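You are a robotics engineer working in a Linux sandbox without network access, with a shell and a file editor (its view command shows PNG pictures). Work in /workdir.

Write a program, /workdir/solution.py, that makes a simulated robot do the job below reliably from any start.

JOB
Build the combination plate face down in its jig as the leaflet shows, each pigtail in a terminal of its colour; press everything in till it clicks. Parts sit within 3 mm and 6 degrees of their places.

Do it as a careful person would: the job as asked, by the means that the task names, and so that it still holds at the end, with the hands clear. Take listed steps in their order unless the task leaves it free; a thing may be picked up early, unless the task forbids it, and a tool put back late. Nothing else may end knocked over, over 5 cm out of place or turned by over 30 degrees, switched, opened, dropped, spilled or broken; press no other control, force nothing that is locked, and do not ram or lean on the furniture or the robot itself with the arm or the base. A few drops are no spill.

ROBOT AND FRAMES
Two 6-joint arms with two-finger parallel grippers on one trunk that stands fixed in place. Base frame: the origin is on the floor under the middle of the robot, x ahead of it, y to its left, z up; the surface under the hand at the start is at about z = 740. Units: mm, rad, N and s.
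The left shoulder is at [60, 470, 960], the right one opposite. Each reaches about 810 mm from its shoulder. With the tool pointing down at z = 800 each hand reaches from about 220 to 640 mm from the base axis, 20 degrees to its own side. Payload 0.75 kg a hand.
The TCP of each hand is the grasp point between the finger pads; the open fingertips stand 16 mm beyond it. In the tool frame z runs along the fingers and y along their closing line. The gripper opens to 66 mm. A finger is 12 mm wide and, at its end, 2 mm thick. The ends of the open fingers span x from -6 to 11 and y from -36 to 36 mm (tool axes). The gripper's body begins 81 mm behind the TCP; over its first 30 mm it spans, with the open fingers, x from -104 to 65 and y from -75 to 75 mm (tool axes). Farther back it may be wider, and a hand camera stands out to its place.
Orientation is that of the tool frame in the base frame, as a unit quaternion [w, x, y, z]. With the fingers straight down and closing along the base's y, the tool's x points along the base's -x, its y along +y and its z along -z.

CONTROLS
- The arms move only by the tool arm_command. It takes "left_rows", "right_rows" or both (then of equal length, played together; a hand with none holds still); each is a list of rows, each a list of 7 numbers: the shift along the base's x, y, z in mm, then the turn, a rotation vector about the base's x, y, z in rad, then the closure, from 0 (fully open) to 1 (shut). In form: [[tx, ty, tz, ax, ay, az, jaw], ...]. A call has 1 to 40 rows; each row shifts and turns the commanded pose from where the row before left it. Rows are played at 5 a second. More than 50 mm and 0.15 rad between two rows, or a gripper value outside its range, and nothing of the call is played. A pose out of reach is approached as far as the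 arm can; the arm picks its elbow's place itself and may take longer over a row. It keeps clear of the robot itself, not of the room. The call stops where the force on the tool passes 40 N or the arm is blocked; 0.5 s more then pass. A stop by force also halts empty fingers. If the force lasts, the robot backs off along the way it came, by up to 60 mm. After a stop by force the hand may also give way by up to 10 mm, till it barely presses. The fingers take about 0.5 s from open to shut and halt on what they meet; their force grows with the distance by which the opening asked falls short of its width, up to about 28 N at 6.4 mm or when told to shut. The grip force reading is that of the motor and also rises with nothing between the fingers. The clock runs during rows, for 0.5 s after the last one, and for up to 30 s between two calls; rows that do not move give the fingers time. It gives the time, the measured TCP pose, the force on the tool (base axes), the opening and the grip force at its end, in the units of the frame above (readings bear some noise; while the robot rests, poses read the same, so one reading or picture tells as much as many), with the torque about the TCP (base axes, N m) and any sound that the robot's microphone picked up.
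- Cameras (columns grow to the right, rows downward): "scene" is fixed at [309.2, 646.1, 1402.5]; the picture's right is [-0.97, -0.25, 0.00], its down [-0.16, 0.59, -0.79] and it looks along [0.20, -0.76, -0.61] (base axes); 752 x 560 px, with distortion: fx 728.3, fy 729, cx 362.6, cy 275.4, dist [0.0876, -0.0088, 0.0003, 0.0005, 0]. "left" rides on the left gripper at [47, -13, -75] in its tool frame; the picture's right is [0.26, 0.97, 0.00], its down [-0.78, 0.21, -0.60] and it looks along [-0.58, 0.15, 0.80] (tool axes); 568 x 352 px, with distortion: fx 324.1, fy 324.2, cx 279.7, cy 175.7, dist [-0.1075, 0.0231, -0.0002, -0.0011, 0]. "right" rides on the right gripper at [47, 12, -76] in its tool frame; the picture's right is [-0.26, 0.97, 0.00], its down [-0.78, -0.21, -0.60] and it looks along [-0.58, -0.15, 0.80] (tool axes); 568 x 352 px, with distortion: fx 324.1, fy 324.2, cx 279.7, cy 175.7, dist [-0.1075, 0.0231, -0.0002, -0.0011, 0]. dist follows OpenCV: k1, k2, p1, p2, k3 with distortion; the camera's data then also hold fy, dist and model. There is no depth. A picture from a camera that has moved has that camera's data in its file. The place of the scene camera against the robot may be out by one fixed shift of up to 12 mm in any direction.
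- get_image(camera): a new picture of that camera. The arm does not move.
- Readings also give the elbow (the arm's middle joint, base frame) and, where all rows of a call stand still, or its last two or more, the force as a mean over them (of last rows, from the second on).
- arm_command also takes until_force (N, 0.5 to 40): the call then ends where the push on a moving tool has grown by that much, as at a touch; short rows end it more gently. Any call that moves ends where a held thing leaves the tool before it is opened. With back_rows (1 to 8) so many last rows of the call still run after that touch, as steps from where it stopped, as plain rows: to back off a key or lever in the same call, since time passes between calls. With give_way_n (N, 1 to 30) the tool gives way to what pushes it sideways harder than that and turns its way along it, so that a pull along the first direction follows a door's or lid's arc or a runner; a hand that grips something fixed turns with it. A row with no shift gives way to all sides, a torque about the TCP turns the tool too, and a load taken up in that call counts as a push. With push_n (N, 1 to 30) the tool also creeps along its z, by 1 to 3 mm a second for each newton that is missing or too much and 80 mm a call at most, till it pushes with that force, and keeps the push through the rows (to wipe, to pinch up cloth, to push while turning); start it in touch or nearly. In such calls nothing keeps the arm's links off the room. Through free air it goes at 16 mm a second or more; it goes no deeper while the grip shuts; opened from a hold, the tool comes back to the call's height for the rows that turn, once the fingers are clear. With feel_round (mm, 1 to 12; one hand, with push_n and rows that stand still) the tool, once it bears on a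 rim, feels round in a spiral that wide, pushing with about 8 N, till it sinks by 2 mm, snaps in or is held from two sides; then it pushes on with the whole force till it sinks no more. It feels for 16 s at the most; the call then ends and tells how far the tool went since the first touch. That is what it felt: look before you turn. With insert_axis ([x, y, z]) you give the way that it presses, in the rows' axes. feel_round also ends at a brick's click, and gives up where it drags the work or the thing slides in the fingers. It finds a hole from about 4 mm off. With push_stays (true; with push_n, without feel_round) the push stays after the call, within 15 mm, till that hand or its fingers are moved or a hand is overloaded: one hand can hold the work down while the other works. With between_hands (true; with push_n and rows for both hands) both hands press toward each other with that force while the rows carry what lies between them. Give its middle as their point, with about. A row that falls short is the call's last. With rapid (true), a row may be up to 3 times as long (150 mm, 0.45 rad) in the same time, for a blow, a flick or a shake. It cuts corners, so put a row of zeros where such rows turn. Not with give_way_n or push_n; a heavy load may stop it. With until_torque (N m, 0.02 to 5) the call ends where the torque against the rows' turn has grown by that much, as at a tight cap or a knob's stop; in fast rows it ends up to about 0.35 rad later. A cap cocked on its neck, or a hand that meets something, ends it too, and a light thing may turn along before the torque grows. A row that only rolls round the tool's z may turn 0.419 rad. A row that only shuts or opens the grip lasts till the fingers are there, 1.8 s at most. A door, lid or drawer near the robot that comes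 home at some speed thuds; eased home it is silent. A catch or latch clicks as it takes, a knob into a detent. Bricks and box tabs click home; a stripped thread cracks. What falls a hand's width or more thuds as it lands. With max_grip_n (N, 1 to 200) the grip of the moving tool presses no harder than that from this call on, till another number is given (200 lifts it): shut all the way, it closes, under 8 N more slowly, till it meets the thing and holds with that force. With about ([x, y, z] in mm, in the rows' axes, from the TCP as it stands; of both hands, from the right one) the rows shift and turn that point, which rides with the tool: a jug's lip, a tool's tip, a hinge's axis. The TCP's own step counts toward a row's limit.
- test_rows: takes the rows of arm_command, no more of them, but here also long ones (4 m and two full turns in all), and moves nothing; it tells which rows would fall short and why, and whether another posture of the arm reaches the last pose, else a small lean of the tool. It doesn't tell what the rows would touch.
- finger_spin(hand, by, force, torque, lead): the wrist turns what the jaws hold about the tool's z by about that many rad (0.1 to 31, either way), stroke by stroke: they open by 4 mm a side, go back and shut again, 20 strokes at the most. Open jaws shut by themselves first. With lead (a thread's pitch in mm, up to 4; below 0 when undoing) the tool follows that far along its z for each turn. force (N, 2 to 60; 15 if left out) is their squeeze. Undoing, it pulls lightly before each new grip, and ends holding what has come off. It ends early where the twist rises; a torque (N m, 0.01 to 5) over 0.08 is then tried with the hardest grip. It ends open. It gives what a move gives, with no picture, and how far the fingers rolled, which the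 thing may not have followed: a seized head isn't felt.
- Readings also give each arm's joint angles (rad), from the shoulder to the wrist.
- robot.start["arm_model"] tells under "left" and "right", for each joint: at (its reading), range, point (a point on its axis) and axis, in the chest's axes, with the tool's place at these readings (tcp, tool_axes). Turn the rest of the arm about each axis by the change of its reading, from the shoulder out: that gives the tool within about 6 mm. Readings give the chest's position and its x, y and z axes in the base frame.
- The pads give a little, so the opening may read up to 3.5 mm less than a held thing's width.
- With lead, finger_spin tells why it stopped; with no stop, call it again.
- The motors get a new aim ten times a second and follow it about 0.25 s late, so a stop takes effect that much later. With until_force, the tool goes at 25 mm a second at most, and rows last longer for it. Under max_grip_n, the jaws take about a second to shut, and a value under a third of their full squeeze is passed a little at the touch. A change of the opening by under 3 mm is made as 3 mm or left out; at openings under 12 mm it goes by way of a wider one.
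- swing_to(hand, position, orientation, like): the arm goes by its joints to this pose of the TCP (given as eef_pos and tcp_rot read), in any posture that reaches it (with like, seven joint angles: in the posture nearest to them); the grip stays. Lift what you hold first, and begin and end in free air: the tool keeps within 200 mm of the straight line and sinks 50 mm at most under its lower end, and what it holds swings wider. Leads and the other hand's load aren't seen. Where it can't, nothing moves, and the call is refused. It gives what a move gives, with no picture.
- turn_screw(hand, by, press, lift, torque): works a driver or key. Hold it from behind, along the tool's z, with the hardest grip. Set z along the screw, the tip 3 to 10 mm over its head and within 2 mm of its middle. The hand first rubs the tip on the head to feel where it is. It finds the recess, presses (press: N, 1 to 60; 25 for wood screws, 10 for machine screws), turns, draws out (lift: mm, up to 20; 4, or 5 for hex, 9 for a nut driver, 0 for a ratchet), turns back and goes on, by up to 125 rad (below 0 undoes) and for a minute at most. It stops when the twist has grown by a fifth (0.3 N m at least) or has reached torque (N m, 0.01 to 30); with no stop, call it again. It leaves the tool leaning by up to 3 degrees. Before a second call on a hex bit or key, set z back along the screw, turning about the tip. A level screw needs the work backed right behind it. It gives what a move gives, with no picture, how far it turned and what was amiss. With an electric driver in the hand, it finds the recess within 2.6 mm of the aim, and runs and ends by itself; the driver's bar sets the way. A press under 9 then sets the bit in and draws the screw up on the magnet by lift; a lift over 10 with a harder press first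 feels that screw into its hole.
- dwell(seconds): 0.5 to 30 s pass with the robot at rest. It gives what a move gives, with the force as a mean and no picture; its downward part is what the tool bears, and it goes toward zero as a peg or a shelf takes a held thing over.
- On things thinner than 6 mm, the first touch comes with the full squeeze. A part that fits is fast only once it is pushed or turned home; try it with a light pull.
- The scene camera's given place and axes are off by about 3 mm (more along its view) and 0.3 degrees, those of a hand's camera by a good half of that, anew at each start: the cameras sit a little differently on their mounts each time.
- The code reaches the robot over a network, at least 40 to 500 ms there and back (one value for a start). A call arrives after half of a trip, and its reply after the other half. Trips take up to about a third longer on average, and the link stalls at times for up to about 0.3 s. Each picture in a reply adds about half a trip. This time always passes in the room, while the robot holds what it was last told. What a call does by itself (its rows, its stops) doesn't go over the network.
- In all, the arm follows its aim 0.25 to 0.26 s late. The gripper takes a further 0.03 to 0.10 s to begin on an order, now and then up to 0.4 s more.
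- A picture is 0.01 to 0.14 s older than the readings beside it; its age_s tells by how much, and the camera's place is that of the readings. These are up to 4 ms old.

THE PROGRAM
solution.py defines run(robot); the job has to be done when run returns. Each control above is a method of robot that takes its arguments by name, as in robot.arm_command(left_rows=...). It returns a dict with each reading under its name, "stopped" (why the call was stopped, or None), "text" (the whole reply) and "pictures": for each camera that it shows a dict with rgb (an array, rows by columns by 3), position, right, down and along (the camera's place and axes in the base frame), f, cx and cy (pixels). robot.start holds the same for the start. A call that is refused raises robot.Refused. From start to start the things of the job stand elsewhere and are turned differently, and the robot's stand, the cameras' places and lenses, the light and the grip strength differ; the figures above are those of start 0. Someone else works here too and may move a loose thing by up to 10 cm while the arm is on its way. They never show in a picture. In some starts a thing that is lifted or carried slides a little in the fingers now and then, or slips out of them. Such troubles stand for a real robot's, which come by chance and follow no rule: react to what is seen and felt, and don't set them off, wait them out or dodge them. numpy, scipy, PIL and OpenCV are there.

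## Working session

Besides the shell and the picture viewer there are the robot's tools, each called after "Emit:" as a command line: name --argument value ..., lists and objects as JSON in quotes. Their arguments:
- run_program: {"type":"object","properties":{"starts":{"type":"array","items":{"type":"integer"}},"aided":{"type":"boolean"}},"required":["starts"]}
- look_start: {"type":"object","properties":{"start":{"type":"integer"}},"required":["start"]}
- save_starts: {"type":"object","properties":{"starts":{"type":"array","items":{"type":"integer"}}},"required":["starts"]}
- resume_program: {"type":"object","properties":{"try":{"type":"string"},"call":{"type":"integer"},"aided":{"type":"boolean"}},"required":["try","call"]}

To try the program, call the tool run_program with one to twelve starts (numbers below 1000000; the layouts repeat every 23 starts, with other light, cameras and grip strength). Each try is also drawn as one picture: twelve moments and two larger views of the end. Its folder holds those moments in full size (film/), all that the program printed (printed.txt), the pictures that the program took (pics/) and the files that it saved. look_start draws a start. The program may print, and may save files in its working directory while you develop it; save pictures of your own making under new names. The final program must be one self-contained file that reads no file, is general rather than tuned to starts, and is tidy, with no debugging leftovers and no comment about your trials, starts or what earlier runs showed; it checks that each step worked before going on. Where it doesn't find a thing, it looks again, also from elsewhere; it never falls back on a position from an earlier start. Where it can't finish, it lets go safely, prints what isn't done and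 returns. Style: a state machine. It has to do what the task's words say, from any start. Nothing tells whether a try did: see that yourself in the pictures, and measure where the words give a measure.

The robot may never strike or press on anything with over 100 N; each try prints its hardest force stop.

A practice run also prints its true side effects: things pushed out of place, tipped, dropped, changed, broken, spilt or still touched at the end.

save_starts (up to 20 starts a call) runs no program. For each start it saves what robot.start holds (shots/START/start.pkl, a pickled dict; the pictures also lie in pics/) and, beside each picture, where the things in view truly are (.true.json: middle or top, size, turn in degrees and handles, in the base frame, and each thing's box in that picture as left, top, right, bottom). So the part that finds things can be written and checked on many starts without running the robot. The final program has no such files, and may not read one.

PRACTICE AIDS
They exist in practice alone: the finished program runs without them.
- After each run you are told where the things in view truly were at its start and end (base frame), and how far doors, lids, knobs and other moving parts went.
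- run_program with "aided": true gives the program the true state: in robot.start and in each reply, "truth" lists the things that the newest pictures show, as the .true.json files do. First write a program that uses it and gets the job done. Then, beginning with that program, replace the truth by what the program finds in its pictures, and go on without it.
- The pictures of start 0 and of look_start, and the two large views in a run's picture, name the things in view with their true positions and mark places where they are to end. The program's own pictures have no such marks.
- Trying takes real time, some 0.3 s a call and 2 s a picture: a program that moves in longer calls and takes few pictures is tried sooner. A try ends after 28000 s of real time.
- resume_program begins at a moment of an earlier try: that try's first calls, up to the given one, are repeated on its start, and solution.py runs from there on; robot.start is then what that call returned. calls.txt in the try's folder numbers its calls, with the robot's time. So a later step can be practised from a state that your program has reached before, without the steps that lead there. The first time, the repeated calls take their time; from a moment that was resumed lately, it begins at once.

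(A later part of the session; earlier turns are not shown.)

Emit:
run_program --starts '[110,111,112,113,114,115,116,117,118,119]'

```text
start 110: the program ran to its end; ended at 1949 s after 1259 calls; force stops 0; side effects: none; picture: runs/061_start110/film.png
truly, at the start (base frame, mm): white face plate middle [342.0, 61.0, 744.0], turned -86.0 degrees; black module frame middle [596.0, -49.0, 755.0], turned 108.0 degrees; white socket module middle [357.0, -108.0, 751.0], turned 22.0 degrees; cream switch module middle [341.0, -195.0, 751.0], turned -39.0 degrees; grey bell push module middle [381.0, -345.0, 751.0], turned -173.0 degrees; green pigtail middle [549.0, -300.0, 788.0], turned -90.0 degrees; red pigtail middle [511.0, -267.0, 788.0], turned -90.0 degrees; black pigtail middle [548.0, -332.0, 788.0], turned -90.0 degrees; brown pigtail middle [511.0, -299.0, 788.0], turned -90.0 degrees; yellow pigtail middle [547.0, -364.0, 788.0], turned -90.0 degrees; white pigtail middle [512.0, -332.0, 788.0], turned -90.0 degrees; third blue terminal lever middle [443.0, -464.0, 776.0], turned to 60.0 degrees (shut 0.0, open 60.0); third orange terminal lever middle [460.0, -456.0, 776.0], turned to 60.0 degrees (shut 0.0, open 60.0); second blue terminal lever middle [451.0, -482.0, 776.0], turned to 60.0 degrees (shut 0.0, open 60.0); second orange terminal lever middle [469.0, -474.0, 776.0], turned to 60.0 degrees (shut 0.0, open 60.0); first blue terminal lever middle [460.0, -500.0, 776.0], turned to 60.0 degrees (shut 0.0, open 60.0)
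truly, at the end (base frame, mm): white face plate middle [490.0, -130.0, 762.0], turned -90.0 degrees; black module frame middle [490.0, -130.0, 768.0], turned -90.0 degrees; white socket module middle [490.0, -106.0, 775.0], turned -90.0 degrees; cream switch module middle [490.0, -130.0, 775.0], turned -90.0 degrees; grey bell push module middle [490.0, -154.0, 775.0], turned -90.0 degrees; blue pigtail middle [503.0, -106.0, 819.0], turned -140.0 degrees; green pigtail middle [490.0, -106.0, 819.0], turned -58.0 degrees; red pigtail middle [477.0, -106.0, 819.0], turned 42.0 degrees; black pigtail middle [500.0, -130.0, 819.0], turned 137.0 degrees; brown pigtail middle [480.0, -130.0, 819.0], turned -131.0 degrees; yellow pigtail middle [500.0, -154.0, 819.0], turned 176.0 degrees; white pigtail middle [480.0, -154.0, 819.0], turned -91.0 degrees; third blue terminal lever middle [443.0, -464.0, 776.0], turned to 60.0 degrees (shut 0.0, open 60.0); second blue terminal lever middle [451.0, -482.0, 776.0], turned to 60.0 degrees (shut 0.0, open 60.0); third orange terminal lever middle [460.0, -456.0, 776.0], turned to 60.0 degrees (shut 0.0, open 60.0); second orange terminal lever middle [469.0, -474.0, 776.0], turned to 60.0 degrees (shut 0.0, open 60.0)
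truly, parts that move: third blue terminal lever turns from 0 (shut) to 60 (open) degrees: 60 at the start, 60 to 60 on the way, 60 at the end; third orange terminal lever turns from 0 (shut) to 60 (open) degrees: 60 at the start, 60 to 60 on the way, 60 at the end; second blue terminal lever turns from 0 (shut) to 60 (open) degrees: 60 at the start, 60 to 60 on the way, 60 at the end; second orange terminal lever turns from 0 (shut) to 60 (open) degrees: 60 at the start, 60 to 60 on the way, 60 at the end; first blue terminal lever turns from 0 (shut) to 60 (open) degrees: 60 at the start, 60 to 60 on the way, 60 at the end; first orange terminal lever turns from 0 (shut) to 60 (open) degrees: 60 at the start, 60 to 60 on the way, 60 at the end
Step: look round
Step: lay plate
Step: lay frame
Trouble: the frame does not lie flat in the plate
Step: lay frame
Step: try frame
Step: turn frame
Step: lay frame
Step: try frame
Step: click frame
Step: fit module
Step: fit module
Step: fit module
Step: fit module
Step: read pigtails
Step: fit pigtail
Step: fit pigtail
Step: fit pigtail
Step: fit pigtail
Step: fit pigtail
Step: fit pigtail
Step: fit pigtail
Step: fit pigtail
Step: check
The plate is built.

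start 111: the program ran to its end; ended at 1836 s after 1146 calls; force stops 0; side effects: none; picture: runs/061_start111/film.png
truly, at the start (base frame, mm): white face plate middle [408.0, 123.0, 752.0], turned -135.0 degrees; black module frame middle [579.0, 162.0, 760.0], turned -45.0 degrees; white socket module middle [473.0, -238.0, 751.0], turned -141.0 degrees; cream switch module middle [596.0, -404.0, 751.0], turned -177.0 degrees; grey bell push module middle [396.0, -155.0, 751.0], turned 77.0 degrees; blue pigtail middle [598.0, -218.0, 788.0], turned -90.0 degrees; green pigtail middle [599.0, -250.0, 788.0], turned -90.0 degrees; red pigtail middle [561.0, -217.0, 788.0], turned -90.0 degrees; black pigtail middle [598.0, -282.0, 788.0], turned -90.0 degrees; brown pigtail middle [561.0, -249.0, 788.0], turned -90.0 degrees; yellow pigtail middle [597.0, -314.0, 788.0], turned -90.0 degrees; white pigtail middle [562.0, -282.0, 788.0], turned -90.0 degrees; third blue terminal lever middle [493.0, -414.0, 776.0], turned to 60.0 degrees (shut 0.0, open 60.0); third orange terminal lever middle [510.0, -406.0, 776.0], turned to 60.0 degrees (shut 0.0, open 60.0); second blue terminal lever middle [501.0, -432.0, 776.0], turned to 60.0 degrees (shut 0.0, open 60.0); second orange terminal lever middle [519.0, -424.0, 776.0], turned to 60.0 degrees (shut 0.0, open 60.0)
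truly, at the end (base frame, mm): white face plate middle [540.0, -80.0, 762.0], turned -90.0 degrees; black module frame middle [540.0, -80.0, 768.0], turned -90.0 degrees; white socket module middle [540.0, -56.0, 775.0], turned -90.0 degrees; cream switch module middle [540.0, -80.0, 775.0], turned -90.0 degrees; grey bell push module middle [540.0, -104.0, 775.0], turned -90.0 degrees; blue pigtail middle [553.0, -56.0, 819.0], turned -34.0 degrees; green pigtail middle [540.0, -56.0, 819.0], turned -68.0 degrees; red pigtail middle [527.0, -56.0, 819.0], turned -87.0 degrees; black pigtail middle [550.0, -80.0, 819.0], turned -19.0 degrees; brown pigtail middle [530.0, -80.0, 819.0], turned -121.0 degrees; yellow pigtail middle [550.0, -104.0, 819.0], turned -40.0 degrees; white pigtail middle [530.0, -104.0, 819.0], turned -29.0 degrees; third blue terminal lever middle [493.0, -414.0, 776.0], turned to 60.0 degrees (shut 0.0, open 60.0); second blue terminal lever middle [501.0, -432.0, 776.0], turned to 60.0 degrees (shut 0.0, open 60.0); first blue terminal lever middle [510.0, -450.0, 776.0], turned to 60.0 degrees (shut 0.0, open 60.0); third orange terminal lever middle [510.0, -406.0, 776.0], turned to 60.0 degrees (shut 0.0, open 60.0)
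truly, parts that move: third blue terminal lever turns from 0 (shut) to 60 (open) degrees: 60 at the start, 60 to 60 on the way, 60 at the end; third orange terminal lever turns from 0 (shut) to 60 (open) degrees: 60 at the start, 60 to 60 on the way, 60 at the end; second blue terminal lever turns from 0 (shut) to 60 (open) degrees: 60 at the start, 60 to 60 on the way, 60 at the end; second orange terminal lever turns from 0 (shut) to 60 (open) degrees: 60 at the start, 60 to 60 on the way, 60 at the end; first blue terminal lever turns from 0 (shut) to 60 (open) degrees: 60 at the start, 60 to 60 on the way, 60 at the end; first orange terminal lever turns from 0 (shut) to 60 (open) degrees: 60 at the start, 60 to 60 on the way, 60 at the end
Step: look round
Step: lay plate
Trouble: the plate does not lie flat in the jig
Step: lay plate
Step: lay frame
Step: try frame
Step: click frame
Step: fit module
Step: fit module
Trouble: the fingers missed the switch
Step: fit module
Step: fit module
Step: fit module
Step: read pigtails
Step: fit pigtail
Step: fit pigtail
Step: fit pigtail
Step: fit pigtail
Step: fit pigtail
Step: fit pigtail
Step: fit pigtail
Step: fit pigtail
Step: check
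The plate is built.

start 112: the program ran to its end; ended at 2531 s after 1340 calls; force stops 0; side effects: none; picture: runs/061_start112/film.png
truly, at the start (base frame, mm): white face plate middle [448.0, 265.0, 756.0], turned -96.0 degrees; black module frame middle [339.0, 86.0, 748.0], turned 0.0 degrees; white socket module middle [609.0, -120.0, 751.0], turned -145.0 degrees; cream switch module middle [565.0, -298.0, 751.0], turned -68.0 degrees; grey bell push module middle [355.0, -106.0, 751.0], turned -165.0 degrees; blue pigtail middle [548.0, -118.0, 788.0], turned -90.0 degrees; green pigtail middle [549.0, -150.0, 788.0], turned -90.0 degrees; red pigtail middle [511.0, -117.0, 788.0], turned -90.0 degrees; black pigtail middle [548.0, -182.0, 788.0], turned -90.0 degrees; brown pigtail middle [511.0, -148.0, 788.0], turned -90.0 degrees; yellow pigtail middle [547.0, -214.0, 788.0], turned -90.0 degrees; white pigtail middle [512.0, -182.0, 788.0], turned -90.0 degrees; third blue terminal lever middle [443.0, -314.0, 776.0], turned to 60.0 degrees (shut 0.0, open 60.0); third orange terminal lever middle [460.0, -306.0, 776.0], turned to 60.0 degrees (shut 0.0, open 60.0); second blue terminal lever middle [452.0, -332.0, 776.0], turned to 60.0 degrees (shut 0.0, open 60.0); second orange terminal lever middle [469.0, -324.0, 776.0], turned to 60.0 degrees (shut 0.0, open 60.0)
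truly, at the end (base frame, mm): white face plate middle [490.0, 20.0, 762.0], turned 90.0 degrees; black module frame middle [490.0, 20.0, 768.0], turned -90.0 degrees; white socket module middle [490.0, 44.0, 775.0], turned -90.0 degrees; cream switch module middle [490.0, 20.0, 775.0], turned -90.0 degrees; grey bell push module middle [490.0, -4.0, 775.0], turned -90.0 degrees; blue pigtail middle [503.0, 44.0, 819.0], turned -38.0 degrees; green pigtail middle [490.0, 44.0, 819.0], turned -46.0 degrees; red pigtail middle [477.0, 44.0, 819.0], turned -19.0 degrees; black pigtail middle [500.0, 20.0, 819.0], turned -31.0 degrees; brown pigtail middle [480.0, 20.0, 819.0], turned -128.0 degrees; yellow pigtail middle [500.0, -4.0, 819.0], turned -72.0 degrees; white pigtail middle [480.0, -5.0, 819.0], turned -38.0 degrees; first blue terminal lever middle [460.0, -349.0, 776.0], turned to 60.0 degrees (shut 0.0, open 60.0); second blue terminal lever middle [452.0, -332.0, 776.0], turned to 60.0 degrees (shut 0.0, open 60.0); first orange terminal lever middle [477.0, -342.0, 776.0], turned to 60.0 degrees (shut 0.0, open 60.0); second orange terminal lever middle [469.0, -324.0, 776.0], turned to 60.0 degrees (shut 0.0, open 60.0)
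truly, parts that move: third blue terminal lever turns from 0 (shut) to 60 (open) degrees: 60 at the start, 60 to 60 on the way, 60 at the end; third orange terminal lever turns from 0 (shut) to 60 (open) degrees: 60 at the start, 60 to 60 on the way, 60 at the end; second blue terminal lever turns from 0 (shut) to 60 (open) degrees: 60 at the start, 60 to 60 on the way, 60 at the end; second orange terminal lever turns from 0 (shut) to 60 (open) degrees: 60 at the start, 60 to 60 on the way, 60 at the end; first blue terminal lever turns from 0 (shut) to 60 (open) degrees: 60 at the start, 60 to 60 on the way, 60 at the end; first orange terminal lever turns from 0 (shut) to 60 (open) degrees: 60 at the start, 60 to 60 on the way, 60 at the end
Step: look round
Step: lay plate
Step: lay frame
Step: try frame
Step: turn frame
Trouble: the fingers missed the socket
Step: turn frame
Step: lay frame
Step: try frame
Step: click frame
Step: fit module
Trouble: the fingers missed the socket
Step: fit module
Step: fit module
Step: fit module
Step: fit module
Step: read pigtails
Step: fit pigtail
Step: fit pigtail
Step: fit pigtail
Step: fit pigtail
Step: fit pigtail
Step: fit pigtail
Step: fit pigtail
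Step: fit pigtail
Step: check
The plate is built.

start 113: the program ran to its end; ended at 2676 s after 1442 calls; force stops 0; side effects: none; picture: runs/061_start113/film.png
truly, at the start (base frame, mm): white face plate middle [336.0, 21.0, 744.0], turned -28.0 degrees; black module frame middle [581.0, 176.0, 761.0], turned 73.0 degrees; white socket module middle [620.0, -26.0, 751.0], turned 155.0 degrees; cream switch module middle [619.0, -249.0, 751.0], turned -3.0 degrees; grey bell push module middle [372.0, -96.0, 751.0], turned -57.0 degrees; blue pigtail middle [548.0, -168.0, 788.0], turned -90.0 degrees; green pigtail middle [549.0, -200.0, 788.0], turned -90.0 degrees; red pigtail middle [511.0, -167.0, 788.0], turned -90.0 degrees; black pigtail middle [548.0, -232.0, 788.0], turned -90.0 degrees; brown pigtail middle [511.0, -199.0, 788.0], turned -90.0 degrees; yellow pigtail middle [547.0, -264.0, 788.0], turned -90.0 degrees; white pigtail middle [512.0, -232.0, 788.0], turned -90.0 degrees; third blue terminal lever middle [443.0, -364.0, 776.0], turned to 60.0 degrees (shut 0.0, open 60.0); third orange terminal lever middle [460.0, -356.0, 776.0], turned to 60.0 degrees (shut 0.0, open 60.0); second blue terminal lever middle [451.0, -382.0, 776.0], turned to 60.0 degrees (shut 0.0, open 60.0); second orange terminal lever middle [469.0, -374.0, 776.0], turned to 60.0 degrees (shut 0.0, open 60.0)
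truly, at the end (base frame, mm): white face plate middle [489.0, -31.0, 762.0], turned -90.0 degrees; black module frame middle [489.0, -31.0, 768.0], turned -90.0 degrees; white socket module middle [489.0, -7.0, 775.0], turned -90.0 degrees; cream switch module middle [489.0, -31.0, 775.0], turned -90.0 degrees; grey bell push module middle [489.0, -55.0, 775.0], turned -90.0 degrees; blue pigtail middle [502.0, -6.0, 819.0], turned -27.0 degrees; green pigtail middle [489.0, -7.0, 819.0], turned -57.0 degrees; red pigtail middle [476.0, -7.0, 819.0], turned -89.0 degrees; black pigtail middle [499.0, -31.0, 819.0], turned 66.0 degrees; brown pigtail middle [479.0, -31.0, 819.0], turned -117.0 degrees; yellow pigtail middle [499.0, -55.0, 819.0], turned -17.0 degrees; white pigtail middle [479.0, -55.0, 819.0], turned -21.0 degrees; second blue terminal lever middle [451.0, -382.0, 776.0], turned to 60.0 degrees (shut 0.0, open 60.0); third blue terminal lever middle [443.0, -364.0, 776.0], turned to 60.0 degrees (shut 0.0, open 60.0); first blue terminal lever middle [460.0, -400.0, 776.0], turned to 60.0 degrees (shut 0.0, open 60.0); second orange terminal lever middle [469.0, -374.0, 776.0], turned to 60.0 degrees (shut 0.0, open 60.0)
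truly, parts that move: third blue terminal lever turns from 0 (shut) to 60 (open) degrees: 60 at the start, 60 to 60 on the way, 60 at the end; third orange terminal lever turns from 0 (shut) to 60 (open) degrees: 60 at the start, 60 to 60 on the way, 60 at the end; second blue terminal lever turns from 0 (shut) to 60 (open) degrees: 60 at the start, 60 to 60 on the way, 60 at the end; second orange terminal lever turns from 0 (shut) to 60 (open) degrees: 60 at the start, 60 to 60 on the way, 60 at the end; first blue terminal lever turns from 0 (shut) to 60 (open) degrees: 60 at the start, 60 to 60 on the way, 60 at the end; first orange terminal lever turns from 0 (shut) to 60 (open) degrees: 60 at the start, 60 to 60 on the way, 60 at the end
Step: look round
Step: lay plate
Step: lay frame
Step: try frame
Step: turn frame
Step: lay frame
Step: try frame
Step: click frame
Step: fit module
Step: fit module
Step: fit module
Step: fit module
Step: read pigtails
Step: fit pigtail
Step: fit pigtail
Step: fit pigtail
Step: fit pigtail
Step: fit pigtail
Step: fit pigtail
Step: fit pigtail
Step: fit pigtail
Step: check
The plate is built.

start 114: the program ran to its end; ended at 2060 s after 1278 calls; force stops 0; side effects: none; picture: runs/061_start114/film.png
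truly, at the start (base frame, mm): white face plate middle [403.0, 202.0, 757.0], turned -113.0 degrees; black module frame middle [596.0, 286.0, 757.0], turned -135.0 degrees; white socket module middle [421.0, -126.0, 751.0], turned 120.0 degrees; cream switch module middle [363.0, -217.0, 751.0], turned -61.0 degrees; grey bell push module middle [585.0, -288.0, 751.0], turned -16.0 degrees; blue pigtail middle [548.0, -118.0, 788.0], turned -90.0 degrees; green pigtail middle [549.0, -150.0, 788.0], turned -90.0 degrees; red pigtail middle [511.0, -117.0, 788.0], turned -90.0 degrees; black pigtail middle [548.0, -182.0, 788.0], turned -90.0 degrees; brown pigtail middle [511.0, -149.0, 788.0], turned -90.0 degrees; yellow pigtail middle [547.0, -214.0, 788.0], turned -90.0 degrees; white pigtail middle [512.0, -182.0, 788.0], turned -90.0 degrees; third blue terminal lever middle [443.0, -314.0, 776.0], turned to 60.0 degrees (shut 0.0, open 60.0); third orange terminal lever middle [460.0, -306.0, 776.0], turned to 60.0 degrees (shut 0.0, open 60.0); second blue terminal lever middle [451.0, -332.0, 776.0], turned to 60.0 degrees (shut 0.0, open 60.0); second orange terminal lever middle [469.0, -324.0, 776.0], turned to 60.0 degrees (shut 0.0, open 60.0)
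truly, at the end (base frame, mm): white face plate middle [490.0, 20.0, 762.0], turned -90.0 degrees; black module frame middle [490.0, 20.0, 768.0], turned -90.0 degrees; white socket module middle [490.0, 44.0, 775.0], turned -90.0 degrees; cream switch module middle [490.0, 20.0, 775.0], turned -90.0 degrees; grey bell push module middle [490.0, -4.0, 775.0], turned -90.0 degrees; blue pigtail middle [503.0, 45.0, 819.0], turned -41.0 degrees; green pigtail middle [490.0, 45.0, 819.0], turned -69.0 degrees; red pigtail middle [477.0, 44.0, 819.0], turned -27.0 degrees; black pigtail middle [500.0, 20.0, 819.0], turned -41.0 degrees; brown pigtail middle [480.0, 20.0, 819.0], turned -112.0 degrees; yellow pigtail middle [500.0, -4.0, 819.0], turned -64.0 degrees; white pigtail middle [480.0, -4.0, 819.0], turned -35.0 degrees; first blue terminal lever middle [460.0, -350.0, 776.0], turned to 60.0 degrees (shut 0.0, open 60.0); second blue terminal lever middle [451.0, -332.0, 776.0], turned to 60.0 degrees (shut 0.0, open 60.0); third blue terminal lever middle [443.0, -314.0, 776.0], turned to 60.0 degrees (shut 0.0, open 60.0); first orange terminal lever middle [477.0, -342.0, 776.0], turned to 60.0 degrees (shut 0.0, open 60.0)
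truly, parts that move: third blue terminal lever turns from 0 (shut) to 60 (open) degrees: 60 at the start, 60 to 60 on the way, 60 at the end; third orange terminal lever turns from 0 (shut) to 60 (open) degrees: 60 at the start, 60 to 60 on the way, 60 at the end; second blue terminal lever turns from 0 (shut) to 60 (open) degrees: 60 at the start, 60 to 60 on the way, 60 at the end; second orange terminal lever turns from 0 (shut) to 60 (open) degrees: 60 at the start, 60 to 60 on the way, 60 at the end; first blue terminal lever turns from 0 (shut) to 60 (open) degrees: 60 at the start, 60 to 60 on the way, 60 at the end; first orange terminal lever turns from 0 (shut) to 60 (open) degrees: 60 at the start, 60 to 60 on the way, 60 at the end
Step: look round
Step: lay plate
Step: lay frame
Step: try frame
Step: turn frame
Step: lay frame
Step: try frame
Step: click frame
Step: fit module
Step: fit module
Step: fit module
Step: fit module
Step: read pigtails
Step: fit pigtail
Step: fit pigtail
Step: fit pigtail
Step: fit pigtail
Step: fit pigtail
Step: fit pigtail
Step: fit pigtail
Step: fit pigtail
Step: check
The plate is built.

start 115: the program ran to its end; ended at 2300 s after 1304 calls; force stops 0; side effects: none; picture: runs/061_start115/film.png
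truly, at the start (base frame, mm): white face plate middle [313.0, -52.0, 744.0], turned 64.0 degrees; black module frame middle [558.0, 168.0, 761.0], turned -129.0 degrees; white socket module middle [311.0, -208.0, 751.0], turned 84.0 degrees; cream switch module middle [624.0, -107.0, 751.0], turned 88.0 degrees; grey bell push module middle [628.0, -34.0, 751.0], turned 68.0 degrees; blue pigtail middle [548.0, -168.0, 788.0], turned -90.0 degrees; green pigtail middle [549.0, -200.0, 788.0], turned -90.0 degrees; red pigtail middle [511.0, -167.0, 788.0], turned -90.0 degrees; black pigtail middle [548.0, -232.0, 788.0], turned -90.0 degrees; brown pigtail middle [511.0, -198.0, 788.0], turned -90.0 degrees; yellow pigtail middle [547.0, -264.0, 788.0], turned -90.0 degrees; white pigtail middle [512.0, -232.0, 788.0], turned -90.0 degrees; third blue terminal lever middle [443.0, -364.0, 776.0], turned to 60.0 degrees (shut 0.0, open 60.0); third orange terminal lever middle [460.0, -356.0, 776.0], turned to 60.0 degrees (shut 0.0, open 60.0); second blue terminal lever middle [452.0, -382.0, 776.0], turned to 60.0 degrees (shut 0.0, open 60.0); second orange terminal lever middle [469.0, -374.0, 776.0], turned to 60.0 degrees (shut 0.0, open 60.0)
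truly, at the end (base frame, mm): white face plate middle [489.0, -30.0, 762.0], turned -90.0 degrees; black module frame middle [489.0, -30.0, 768.0], turned -90.0 degrees; white socket module middle [489.0, -6.0, 775.0], turned -90.0 degrees; cream switch module middle [489.0, -30.0, 775.0], turned -90.0 degrees; grey bell push module middle [489.0, -54.0, 775.0], turned -90.0 degrees; blue pigtail middle [502.0, -6.0, 819.0], turned -12.0 degrees; green pigtail middle [489.0, -6.0, 819.0], turned -71.0 degrees; red pigtail middle [476.0, -6.0, 819.0], turned -87.0 degrees; black pigtail middle [499.0, -30.0, 819.0], turned 86.0 degrees; brown pigtail middle [479.0, -30.0, 819.0], turned -120.0 degrees; yellow pigtail middle [499.0, -54.0, 819.0], turned -34.0 degrees; white pigtail middle [479.0, -54.0, 819.0], turned -34.0 degrees; second blue terminal lever middle [452.0, -382.0, 776.0], turned to 60.0 degrees (shut 0.0, open 60.0); third blue terminal lever middle [443.0, -364.0, 776.0], turned to 60.0 degrees (shut 0.0, open 60.0); first blue terminal lever middle [460.0, -399.0, 776.0], turned to 60.0 degrees (shut 0.0, open 60.0); second orange terminal lever middle [469.0, -374.0, 776.0], turned to 60.0 degrees (shut 0.0, open 60.0)
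truly, parts that move: third blue terminal lever turns from 0 (shut) to 60 (open) degrees: 60 at the start, 60 to 60 on the way, 60 at the end; third orange terminal lever turns from 0 (shut) to 60 (open) degrees: 60 at the start, 60 to 60 on the way, 60 at the end; second blue terminal lever turns from 0 (shut) to 60 (open) degrees: 60 at the start, 60 to 60 on the way, 60 at the end; second orange terminal lever turns from 0 (shut) to 60 (open) degrees: 60 at the start, 60 to 60 on the way, 60 at the end; first blue terminal lever turns from 0 (shut) to 60 (open) degrees: 60 at the start, 60 to 60 on the way, 60 at the end; first orange terminal lever turns from 0 (shut) to 60 (open) degrees: 60 at the start, 60 to 60 on the way, 60 at the end
Step: look round
Step: lay plate
Step: lay frame
Step: try frame
Step: click frame
Step: fit module
Step: fit module
Step: fit module
Step: fit module
Step: read pigtails
Step: fit pigtail
Trouble: the blue pigtail lies so in the hand that it cannot be placed
Step: fit pigtail
Step: fit pigtail
Step: fit pigtail
Step: fit pigtail
Step: fit pigtail
Step: fit pigtail
Step: fit pigtail
Step: fit pigtail
Step: check
The plate is built.

start 116: the program ran to its end; ended at 2172 s after 1350 calls; force stops 0; side effects: none; picture: runs/061_start116/film.png
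truly, at the start (base frame, mm): white face plate middle [375.0, -47.0, 744.0], turned 73.0 degrees; black module frame middle [533.0, 211.0, 760.0], turned 37.0 degrees; white socket module middle [653.0, -69.0, 751.0], turned 132.0 degrees; cream switch module middle [491.0, -237.0, 751.0], turned 121.0 degrees; grey bell push module middle [657.0, -263.0, 751.0], turned -56.0 degrees; blue pigtail middle [598.0, -168.0, 788.0], turned -90.0 degrees; green pigtail middle [599.0, -200.0, 788.0], turned -90.0 degrees; red pigtail middle [561.0, -167.0, 788.0], turned -90.0 degrees; black pigtail middle [598.0, -232.0, 788.0], turned -90.0 degrees; brown pigtail middle [561.0, -199.0, 788.0], turned -90.0 degrees; yellow pigtail middle [597.0, -264.0, 788.0], turned -90.0 degrees; white pigtail middle [562.0, -232.0, 788.0], turned -90.0 degrees; third blue terminal lever middle [493.0, -364.0, 776.0], turned to 60.0 degrees (shut 0.0, open 60.0); third orange terminal lever middle [510.0, -356.0, 776.0], turned to 60.0 degrees (shut 0.0, open 60.0); second blue terminal lever middle [501.0, -382.0, 776.0], turned to 60.0 degrees (shut 0.0, open 60.0); second orange terminal lever middle [519.0, -374.0, 776.0], turned to 60.0 degrees (shut 0.0, open 60.0)
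truly, at the end (base frame, mm): white face plate middle [541.0, -29.0, 762.0], turned 90.0 degrees; black module frame middle [541.0, -29.0, 768.0], turned -90.0 degrees; white socket module middle [541.0, -5.0, 775.0], turned -90.0 degrees; cream switch module middle [541.0, -29.0, 775.0], turned -90.0 degrees; grey bell push module middle [541.0, -53.0, 775.0], turned -90.0 degrees; blue pigtail middle [554.0, -5.0, 819.0], turned -60.0 degrees; green pigtail middle [541.0, -5.0, 819.0], turned -69.0 degrees; red pigtail middle [528.0, -5.0, 819.0], turned -38.0 degrees; black pigtail middle [551.0, -29.0, 819.0], turned -60.0 degrees; brown pigtail middle [531.0, -29.0, 819.0], turned -124.0 degrees; yellow pigtail middle [551.0, -53.0, 819.0], turned -63.0 degrees; white pigtail middle [531.0, -53.0, 819.0], turned -30.0 degrees; third blue terminal lever middle [493.0, -364.0, 776.0], turned to 60.0 degrees (shut 0.0, open 60.0); second blue terminal lever middle [501.0, -382.0, 776.0], turned to 60.0 degrees (shut 0.0, open 60.0); first blue terminal lever middle [510.0, -400.0, 776.0], turned to 60.0 degrees (shut 0.0, open 60.0); third orange terminal lever middle [510.0, -356.0, 776.0], turned to 60.0 degrees (shut 0.0, open 60.0)
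truly, parts that move: third blue terminal lever turns from 0 (shut) to 60 (open) degrees: 60 at the start, 60 to 60 on the way, 60 at the end; third orange terminal lever turns from 0 (shut) to 60 (open) degrees: 60 at the start, 60 to 60 on the way, 60 at the end; second blue terminal lever turns from 0 (shut) to 60 (open) degrees: 60 at the start, 60 to 60 on the way, 60 at the end; second orange terminal lever turns from 0 (shut) to 60 (open) degrees: 60 at the start, 60 to 60 on the way, 60 at the end; first blue terminal lever turns from 0 (shut) to 60 (open) degrees: 60 at the start, 60 to 60 on the way, 60 at the end; first orange terminal lever turns from 0 (shut) to 60 (open) degrees: 60 at the start, 60 to 60 on the way, 60 at the end
Step: look round
Step: lay plate
Trouble: it found no way there; nothing moved
Step: lay plate
Step: lay frame
Step: try frame
Step: turn frame
Step: lay frame
Step: try frame
Step: click frame
Step: fit module
Step: fit module
Step: fit module
Step: fit module
Step: read pigtails
Step: fit pigtail
Step: fit pigtail
Step: fit pigtail
Step: fit pigtail
Step: fit pigtail
Step: fit pigtail
Step: fit pigtail
Step: fit pigtail
Step: check
The plate is built.

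start 117: the program ran to its end; ended at 2183 s after 1380 calls; force stops 0; side effects: none; picture: runs/061_start117/film.png
truly, at the start (base frame, mm): white face plate middle [343.0, 12.0, 744.0], turned 82.0 degrees; black module frame middle [545.0, 78.0, 760.0], turned -39.0 degrees; white socket module middle [426.0, -121.0, 751.0], turned -149.0 degrees; cream switch module middle [658.0, -197.0, 751.0], turned -46.0 degrees; grey bell push module middle [437.0, -270.0, 751.0], turned 99.0 degrees; blue pigtail middle [598.0, -218.0, 788.0], turned -90.0 degrees; green pigtail middle [599.0, -250.0, 788.0], turned -90.0 degrees; red pigtail middle [561.0, -217.0, 788.0], turned -90.0 degrees; black pigtail middle [598.0, -282.0, 788.0], turned -90.0 degrees; brown pigtail middle [561.0, -249.0, 788.0], turned -90.0 degrees; yellow pigtail middle [597.0, -314.0, 788.0], turned -90.0 degrees; white pigtail middle [562.0, -282.0, 788.0], turned -90.0 degrees; third blue terminal lever middle [493.0, -414.0, 776.0], turned to 60.0 degrees (shut 0.0, open 60.0); third orange terminal lever middle [510.0, -406.0, 776.0], turned to 60.0 degrees (shut 0.0, open 60.0); second blue terminal lever middle [501.0, -432.0, 776.0], turned to 60.0 degrees (shut 0.0, open 60.0); second orange terminal lever middle [519.0, -424.0, 776.0], turned to 60.0 degrees (shut 0.0, open 60.0)
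truly, at the end (base frame, mm): white face plate middle [540.0, -80.0, 762.0], turned 90.0 degrees; black module frame middle [540.0, -80.0, 768.0], turned -90.0 degrees; white socket module middle [540.0, -56.0, 775.0], turned -89.0 degrees; cream switch module middle [540.0, -80.0, 775.0], turned -90.0 degrees; grey bell push module middle [540.0, -104.0, 775.0], turned -90.0 degrees; blue pigtail middle [553.0, -56.0, 819.0], turned -37.0 degrees; green pigtail middle [540.0, -56.0, 819.0], turned -45.0 degrees; red pigtail middle [527.0, -57.0, 819.0], turned -117.0 degrees; black pigtail middle [550.0, -80.0, 819.0], turned -28.0 degrees; brown pigtail middle [530.0, -80.0, 819.0], turned -123.0 degrees; yellow pigtail middle [550.0, -105.0, 819.0], turned -40.0 degrees; white pigtail middle [530.0, -105.0, 819.0], turned -22.0 degrees; third blue terminal lever middle [493.0, -414.0, 776.0], turned to 60.0 degrees (shut 0.0, open 60.0); second blue terminal lever middle [501.0, -432.0, 776.0], turned to 60.0 degrees (shut 0.0, open 60.0); first blue terminal lever middle [510.0, -450.0, 776.0], turned to 60.0 degrees (shut 0.0, open 60.0); third orange terminal lever middle [510.0, -406.0, 776.0], turned to 60.0 degrees (shut 0.0, open 60.0)
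truly, parts that move: third blue terminal lever turns from 0 (shut) to 60 (open) degrees: 60 at the start, 60 to 60 on the way, 60 at the end; third orange terminal lever turns from 0 (shut) to 60 (open) degrees: 60 at the start, 60 to 60 on the way, 60 at the end; second blue terminal lever turns from 0 (shut) to 60 (open) degrees: 60 at the start, 60 to 60 on the way, 60 at the end; second orange terminal lever turns from 0 (shut) to 60 (open) degrees: 60 at the start, 60 to 60 on the way, 60 at the end; first orange terminal lever turns from 0 (shut) to 60 (open) degrees: 60 at the start, 60 to 60 on the way, 60 at the end; first blue terminal lever turns from 0 (shut) to 60 (open) degrees: 60 at the start, 60 to 60 on the way, 60 at the end
Step: look round
Step: lay plate
Step: lay frame
Step: try frame
Step: click frame
Step: fit module
Step: fit module
Trouble: the module slipped out of the fingers
Step: fit module
Step: fit module
Step: fit module
Step: read pigtails
Step: fit pigtail
Step: fit pigtail
Step: fit pigtail
Trouble: the red pigtail lies so in the hand that it cannot be placed
Step: fit pigtail
Step: fit pigtail
Step: fit pigtail
Step: fit pigtail
Step: fit pigtail
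Step: fit pigtail
Step: check
The plate is built.

start 118: the program ran to its end; ended at 1969 s after 1128 calls; force stops 0; side effects: none; picture: runs/061_start118/film.png
truly, at the start (base frame, mm): white face plate middle [357.0, 42.0, 753.0], turned 12.0 degrees; black module frame middle [530.0, 46.0, 759.0], turned -7.0 degrees; white socket module middle [425.0, -310.0, 751.0], turned 9.0 degrees; cream switch module middle [407.0, -222.0, 751.0], turned 76.0 degrees; grey bell push module middle [620.0, -69.0, 751.0], turned 71.0 degrees; blue pigtail middle [548.0, -218.0, 788.0], turned -90.0 degrees; green pigtail middle [549.0, -250.0, 788.0], turned -90.0 degrees; red pigtail middle [511.0, -217.0, 788.0], turned -90.0 degrees; black pigtail middle [548.0, -282.0, 788.0], turned -90.0 degrees; brown pigtail middle [511.0, -249.0, 788.0], turned -90.0 degrees; yellow pigtail middle [547.0, -314.0, 788.0], turned -90.0 degrees; white pigtail middle [512.0, -282.0, 788.0], turned -90.0 degrees; third blue terminal lever middle [443.0, -414.0, 776.0], turned to 60.0 degrees (shut 0.0, open 60.0); third orange terminal lever middle [460.0, -406.0, 776.0], turned to 60.0 degrees (shut 0.0, open 60.0); second blue terminal lever middle [451.0, -432.0, 776.0], turned to 60.0 degrees (shut 0.0, open 60.0); second orange terminal lever middle [469.0, -424.0, 776.0], turned to 60.0 degrees (shut 0.0, open 60.0)
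truly, at the end (base frame, mm): white face plate middle [490.0, -81.0, 762.0], turned -90.0 degrees; black module frame middle [490.0, -81.0, 768.0], turned -90.0 degrees; white socket module middle [490.0, -57.0, 775.0], turned -90.0 degrees; cream switch module middle [490.0, -81.0, 775.0], turned -90.0 degrees; grey bell push module middle [490.0, -105.0, 775.0], turned -90.0 degrees; blue pigtail middle [503.0, -57.0, 819.0], turned 38.0 degrees; green pigtail middle [490.0, -57.0, 819.0], turned -61.0 degrees; red pigtail middle [477.0, -56.0, 819.0], turned -156.0 degrees; black pigtail middle [500.0, -81.0, 819.0], turned 128.0 degrees; brown pigtail middle [480.0, -81.0, 819.0], turned -132.0 degrees; yellow pigtail middle [500.0, -105.0, 819.0], turned 169.0 degrees; white pigtail middle [480.0, -105.0, 819.0], turned -103.0 degrees; third blue terminal lever middle [443.0, -414.0, 776.0], turned to 60.0 degrees (shut 0.0, open 60.0); second blue terminal lever middle [451.0, -432.0, 776.0], turned to 60.0 degrees (shut 0.0, open 60.0); first blue terminal lever middle [460.0, -450.0, 776.0], turned to 60.0 degrees (shut 0.0, open 60.0); third orange terminal lever middle [460.0, -406.0, 776.0], turned to 60.0 degrees (shut 0.0, open 60.0)
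truly, parts that move: third blue terminal lever turns from 0 (shut) to 60 (open) degrees: 60 at the start, 60 to 60 on the way, 60 at the end; third orange terminal lever turns from 0 (shut) to 60 (open) degrees: 60 at the start, 60 to 60 on the way, 60 at the end; second blue terminal lever turns from 0 (shut) to 60 (open) degrees: 60 at the start, 60 to 60 on the way, 60 at the end; second orange terminal lever turns from 0 (shut) to 60 (open) degrees: 60 at the start, 60 to 60 on the way, 60 at the end; first blue terminal lever turns from 0 (shut) to 60 (open) degrees: 60 at the start, 60 to 60 on the way, 60 at the end; first orange terminal lever turns from 0 (shut) to 60 (open) degrees: 60 at the start, 60 to 60 on the way, 60 at the end
Step: look round
Step: lay plate
Step: lay frame
Trouble: there is no place to look from
Step: lay frame
Step: try frame
Step: click frame
Step: fit module
Step: fit module
Step: fit module
Step: fit module
Step: read pigtails
Step: fit pigtail
Step: fit pigtail
Step: fit pigtail
Step: fit pigtail
Step: fit pigtail
Step: fit pigtail
Step: fit pigtail
Step: fit pigtail
Step: check
The plate is built.

start 119: the program ran to its end; ended at 2133 s after 1182 calls; force stops 0; side effects: none; picture: runs/061_start119/film.png
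truly, at the start (base frame, mm): white face plate middle [367.0, 120.0, 754.0], turned 127.0 degrees; black module frame middle [581.0, 182.0, 757.0], turned -143.0 degrees; white socket module middle [610.0, -67.0, 751.0], turned 129.0 degrees; cream switch module middle [273.0, -283.0, 751.0], turned -7.0 degrees; grey bell push module middle [371.0, -140.0, 751.0], turned 11.0 degrees; blue pigtail middle [548.0, -218.0, 788.0], turned -90.0 degrees; green pigtail middle [549.0, -250.0, 788.0], turned -90.0 degrees; red pigtail middle [511.0, -217.0, 788.0], turned -90.0 degrees; black pigtail middle [548.0, -282.0, 788.0], turned -90.0 degrees; brown pigtail middle [511.0, -249.0, 788.0], turned -90.0 degrees; yellow pigtail middle [547.0, -314.0, 788.0], turned -90.0 degrees; white pigtail middle [512.0, -282.0, 788.0], turned -90.0 degrees; third blue terminal lever middle [443.0, -414.0, 776.0], turned to 60.0 degrees (shut 0.0, open 60.0); third orange terminal lever middle [460.0, -406.0, 776.0], turned to 60.0 degrees (shut 0.0, open 60.0); second blue terminal lever middle [451.0, -432.0, 776.0], turned to 60.0 degrees (shut 0.0, open 60.0); second orange terminal lever middle [469.0, -424.0, 776.0], turned to 60.0 degrees (shut 0.0, open 60.0)
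truly, at the end (base frame, mm): white face plate middle [489.0, -81.0, 762.0], turned 90.0 degrees; black module frame middle [489.0, -81.0, 768.0], turned -90.0 degrees; white socket module middle [489.0, -57.0, 775.0], turned -90.0 degrees; cream switch module middle [489.0, -81.0, 775.0], turned -90.0 degrees; grey bell push module middle [489.0, -105.0, 775.0], turned -90.0 degrees; blue pigtail middle [502.0, -57.0, 819.0], turned -125.0 degrees; green pigtail middle [489.0, -57.0, 819.0], turned -66.0 degrees; red pigtail middle [476.0, -57.0, 819.0], turned -142.0 degrees; black pigtail middle [499.0, -81.0, 819.0], turned 139.0 degrees; brown pigtail middle [479.0, -81.0, 819.0], turned -131.0 degrees; yellow pigtail middle [499.0, -104.0, 819.0], turned 179.0 degrees; white pigtail middle [479.0, -104.0, 819.0], turned -110.0 degrees; third blue terminal lever middle [443.0, -414.0, 776.0], turned to 60.0 degrees (shut 0.0, open 60.0); second blue terminal lever middle [451.0, -432.0, 776.0], turned to 60.0 degrees (shut 0.0, open 60.0); third orange terminal lever middle [460.0, -406.0, 776.0], turned to 60.0 degrees (shut 0.0, open 60.0); first blue terminal lever middle [460.0, -450.0, 776.0], turned to 60.0 degrees (shut 0.0, open 60.0)
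truly, parts that move: third blue terminal lever turns from 0 (shut) to 60 (open) degrees: 60 at the start, 60 to 60 on the way, 60 at the end; third orange terminal lever turns from 0 (shut) to 60 (open) degrees: 60 at the start, 60 to 60 on the way, 60 at the end; second blue terminal lever turns from 0 (shut) to 60 (open) degrees: 60 at the start, 60 to 60 on the way, 60 at the end; second orange terminal lever turns from 0 (shut) to 60 (open) degrees: 60 at the start, 60 to 60 on the way, 60 at the end; first blue terminal lever turns from 0 (shut) to 60 (open) degrees: 60 at the start, 60 to 60 on the way, 60 at the end; first orange terminal lever turns from 0 (shut) to 60 (open) degrees: 60 at the start, 60 to 60 on the way, 60 at the end
Step: look round
Step: lay plate
Step: lay frame
Step: try frame
Step: turn frame
Step: lay frame
Step: try frame
Step: click frame
Step: fit module
Step: fit module
Step: fit module
Step: fit module
Step: read pigtails
Step: fit pigtail
Step: fit pigtail
Step: fit pigtail
Step: fit pigtail
Step: fit pigtail
Step: fit pigtail
Step: fit pigtail
Step: fit pigtail
Step: check
The plate is built.
```

View /workdir/runs/061_start117/film.png

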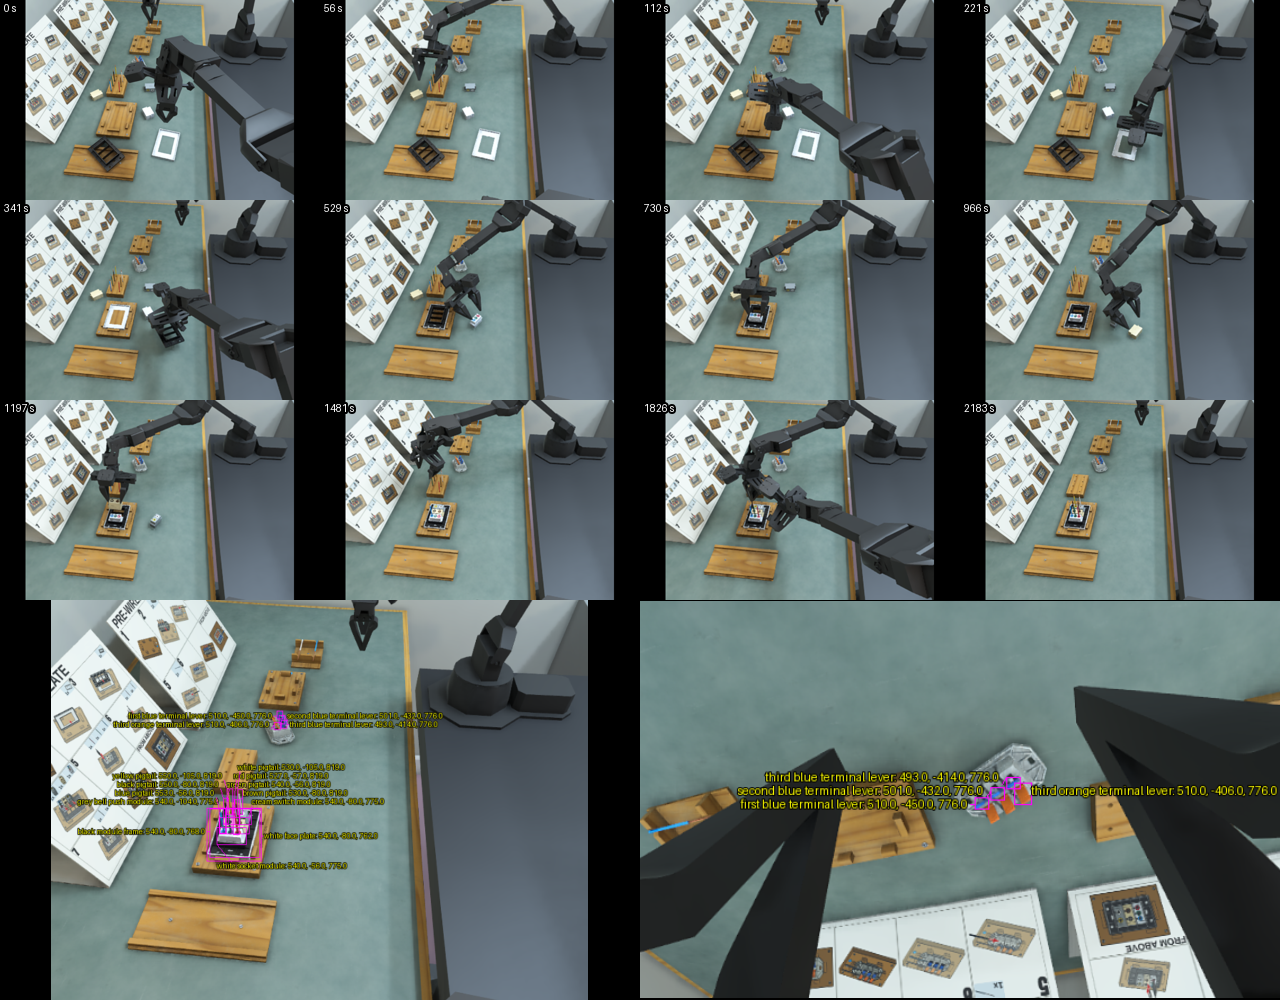

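```bash
cd /workdir && cmp solution.py final_059.py && ls runs/061_start117 runs/061_start117/film; ls runs/061_start117/pics | wc -l; ls runs/061_start117/pics | tail -8; grep -il thud runs/061_*/calls.txt; head -5 runs/061_start117/calls.txt
```

```text
runs/061_start117:
calls.txt
film
film.png
pics
printed.txt
solution.py

runs/061_start117/film:
00_0s.png
01_56s.png
02_112s.png
03_221s.png
04_341s.png
05_529s.png
06_730s.png
07_966s.png
08_1197s.png
09_1481s.png
10_1826s.png
11_2183s.png
416
983_left.json
983_left.png
984_right.json
984_right.png
987_left.json
987_left.png
988_right.json
988_right.png
1 7.2 s arm_command
2 8.1 s swing_to
3 11.9 s arm_command
4 12.8 s swing_to
5 12.9 s get_image
```

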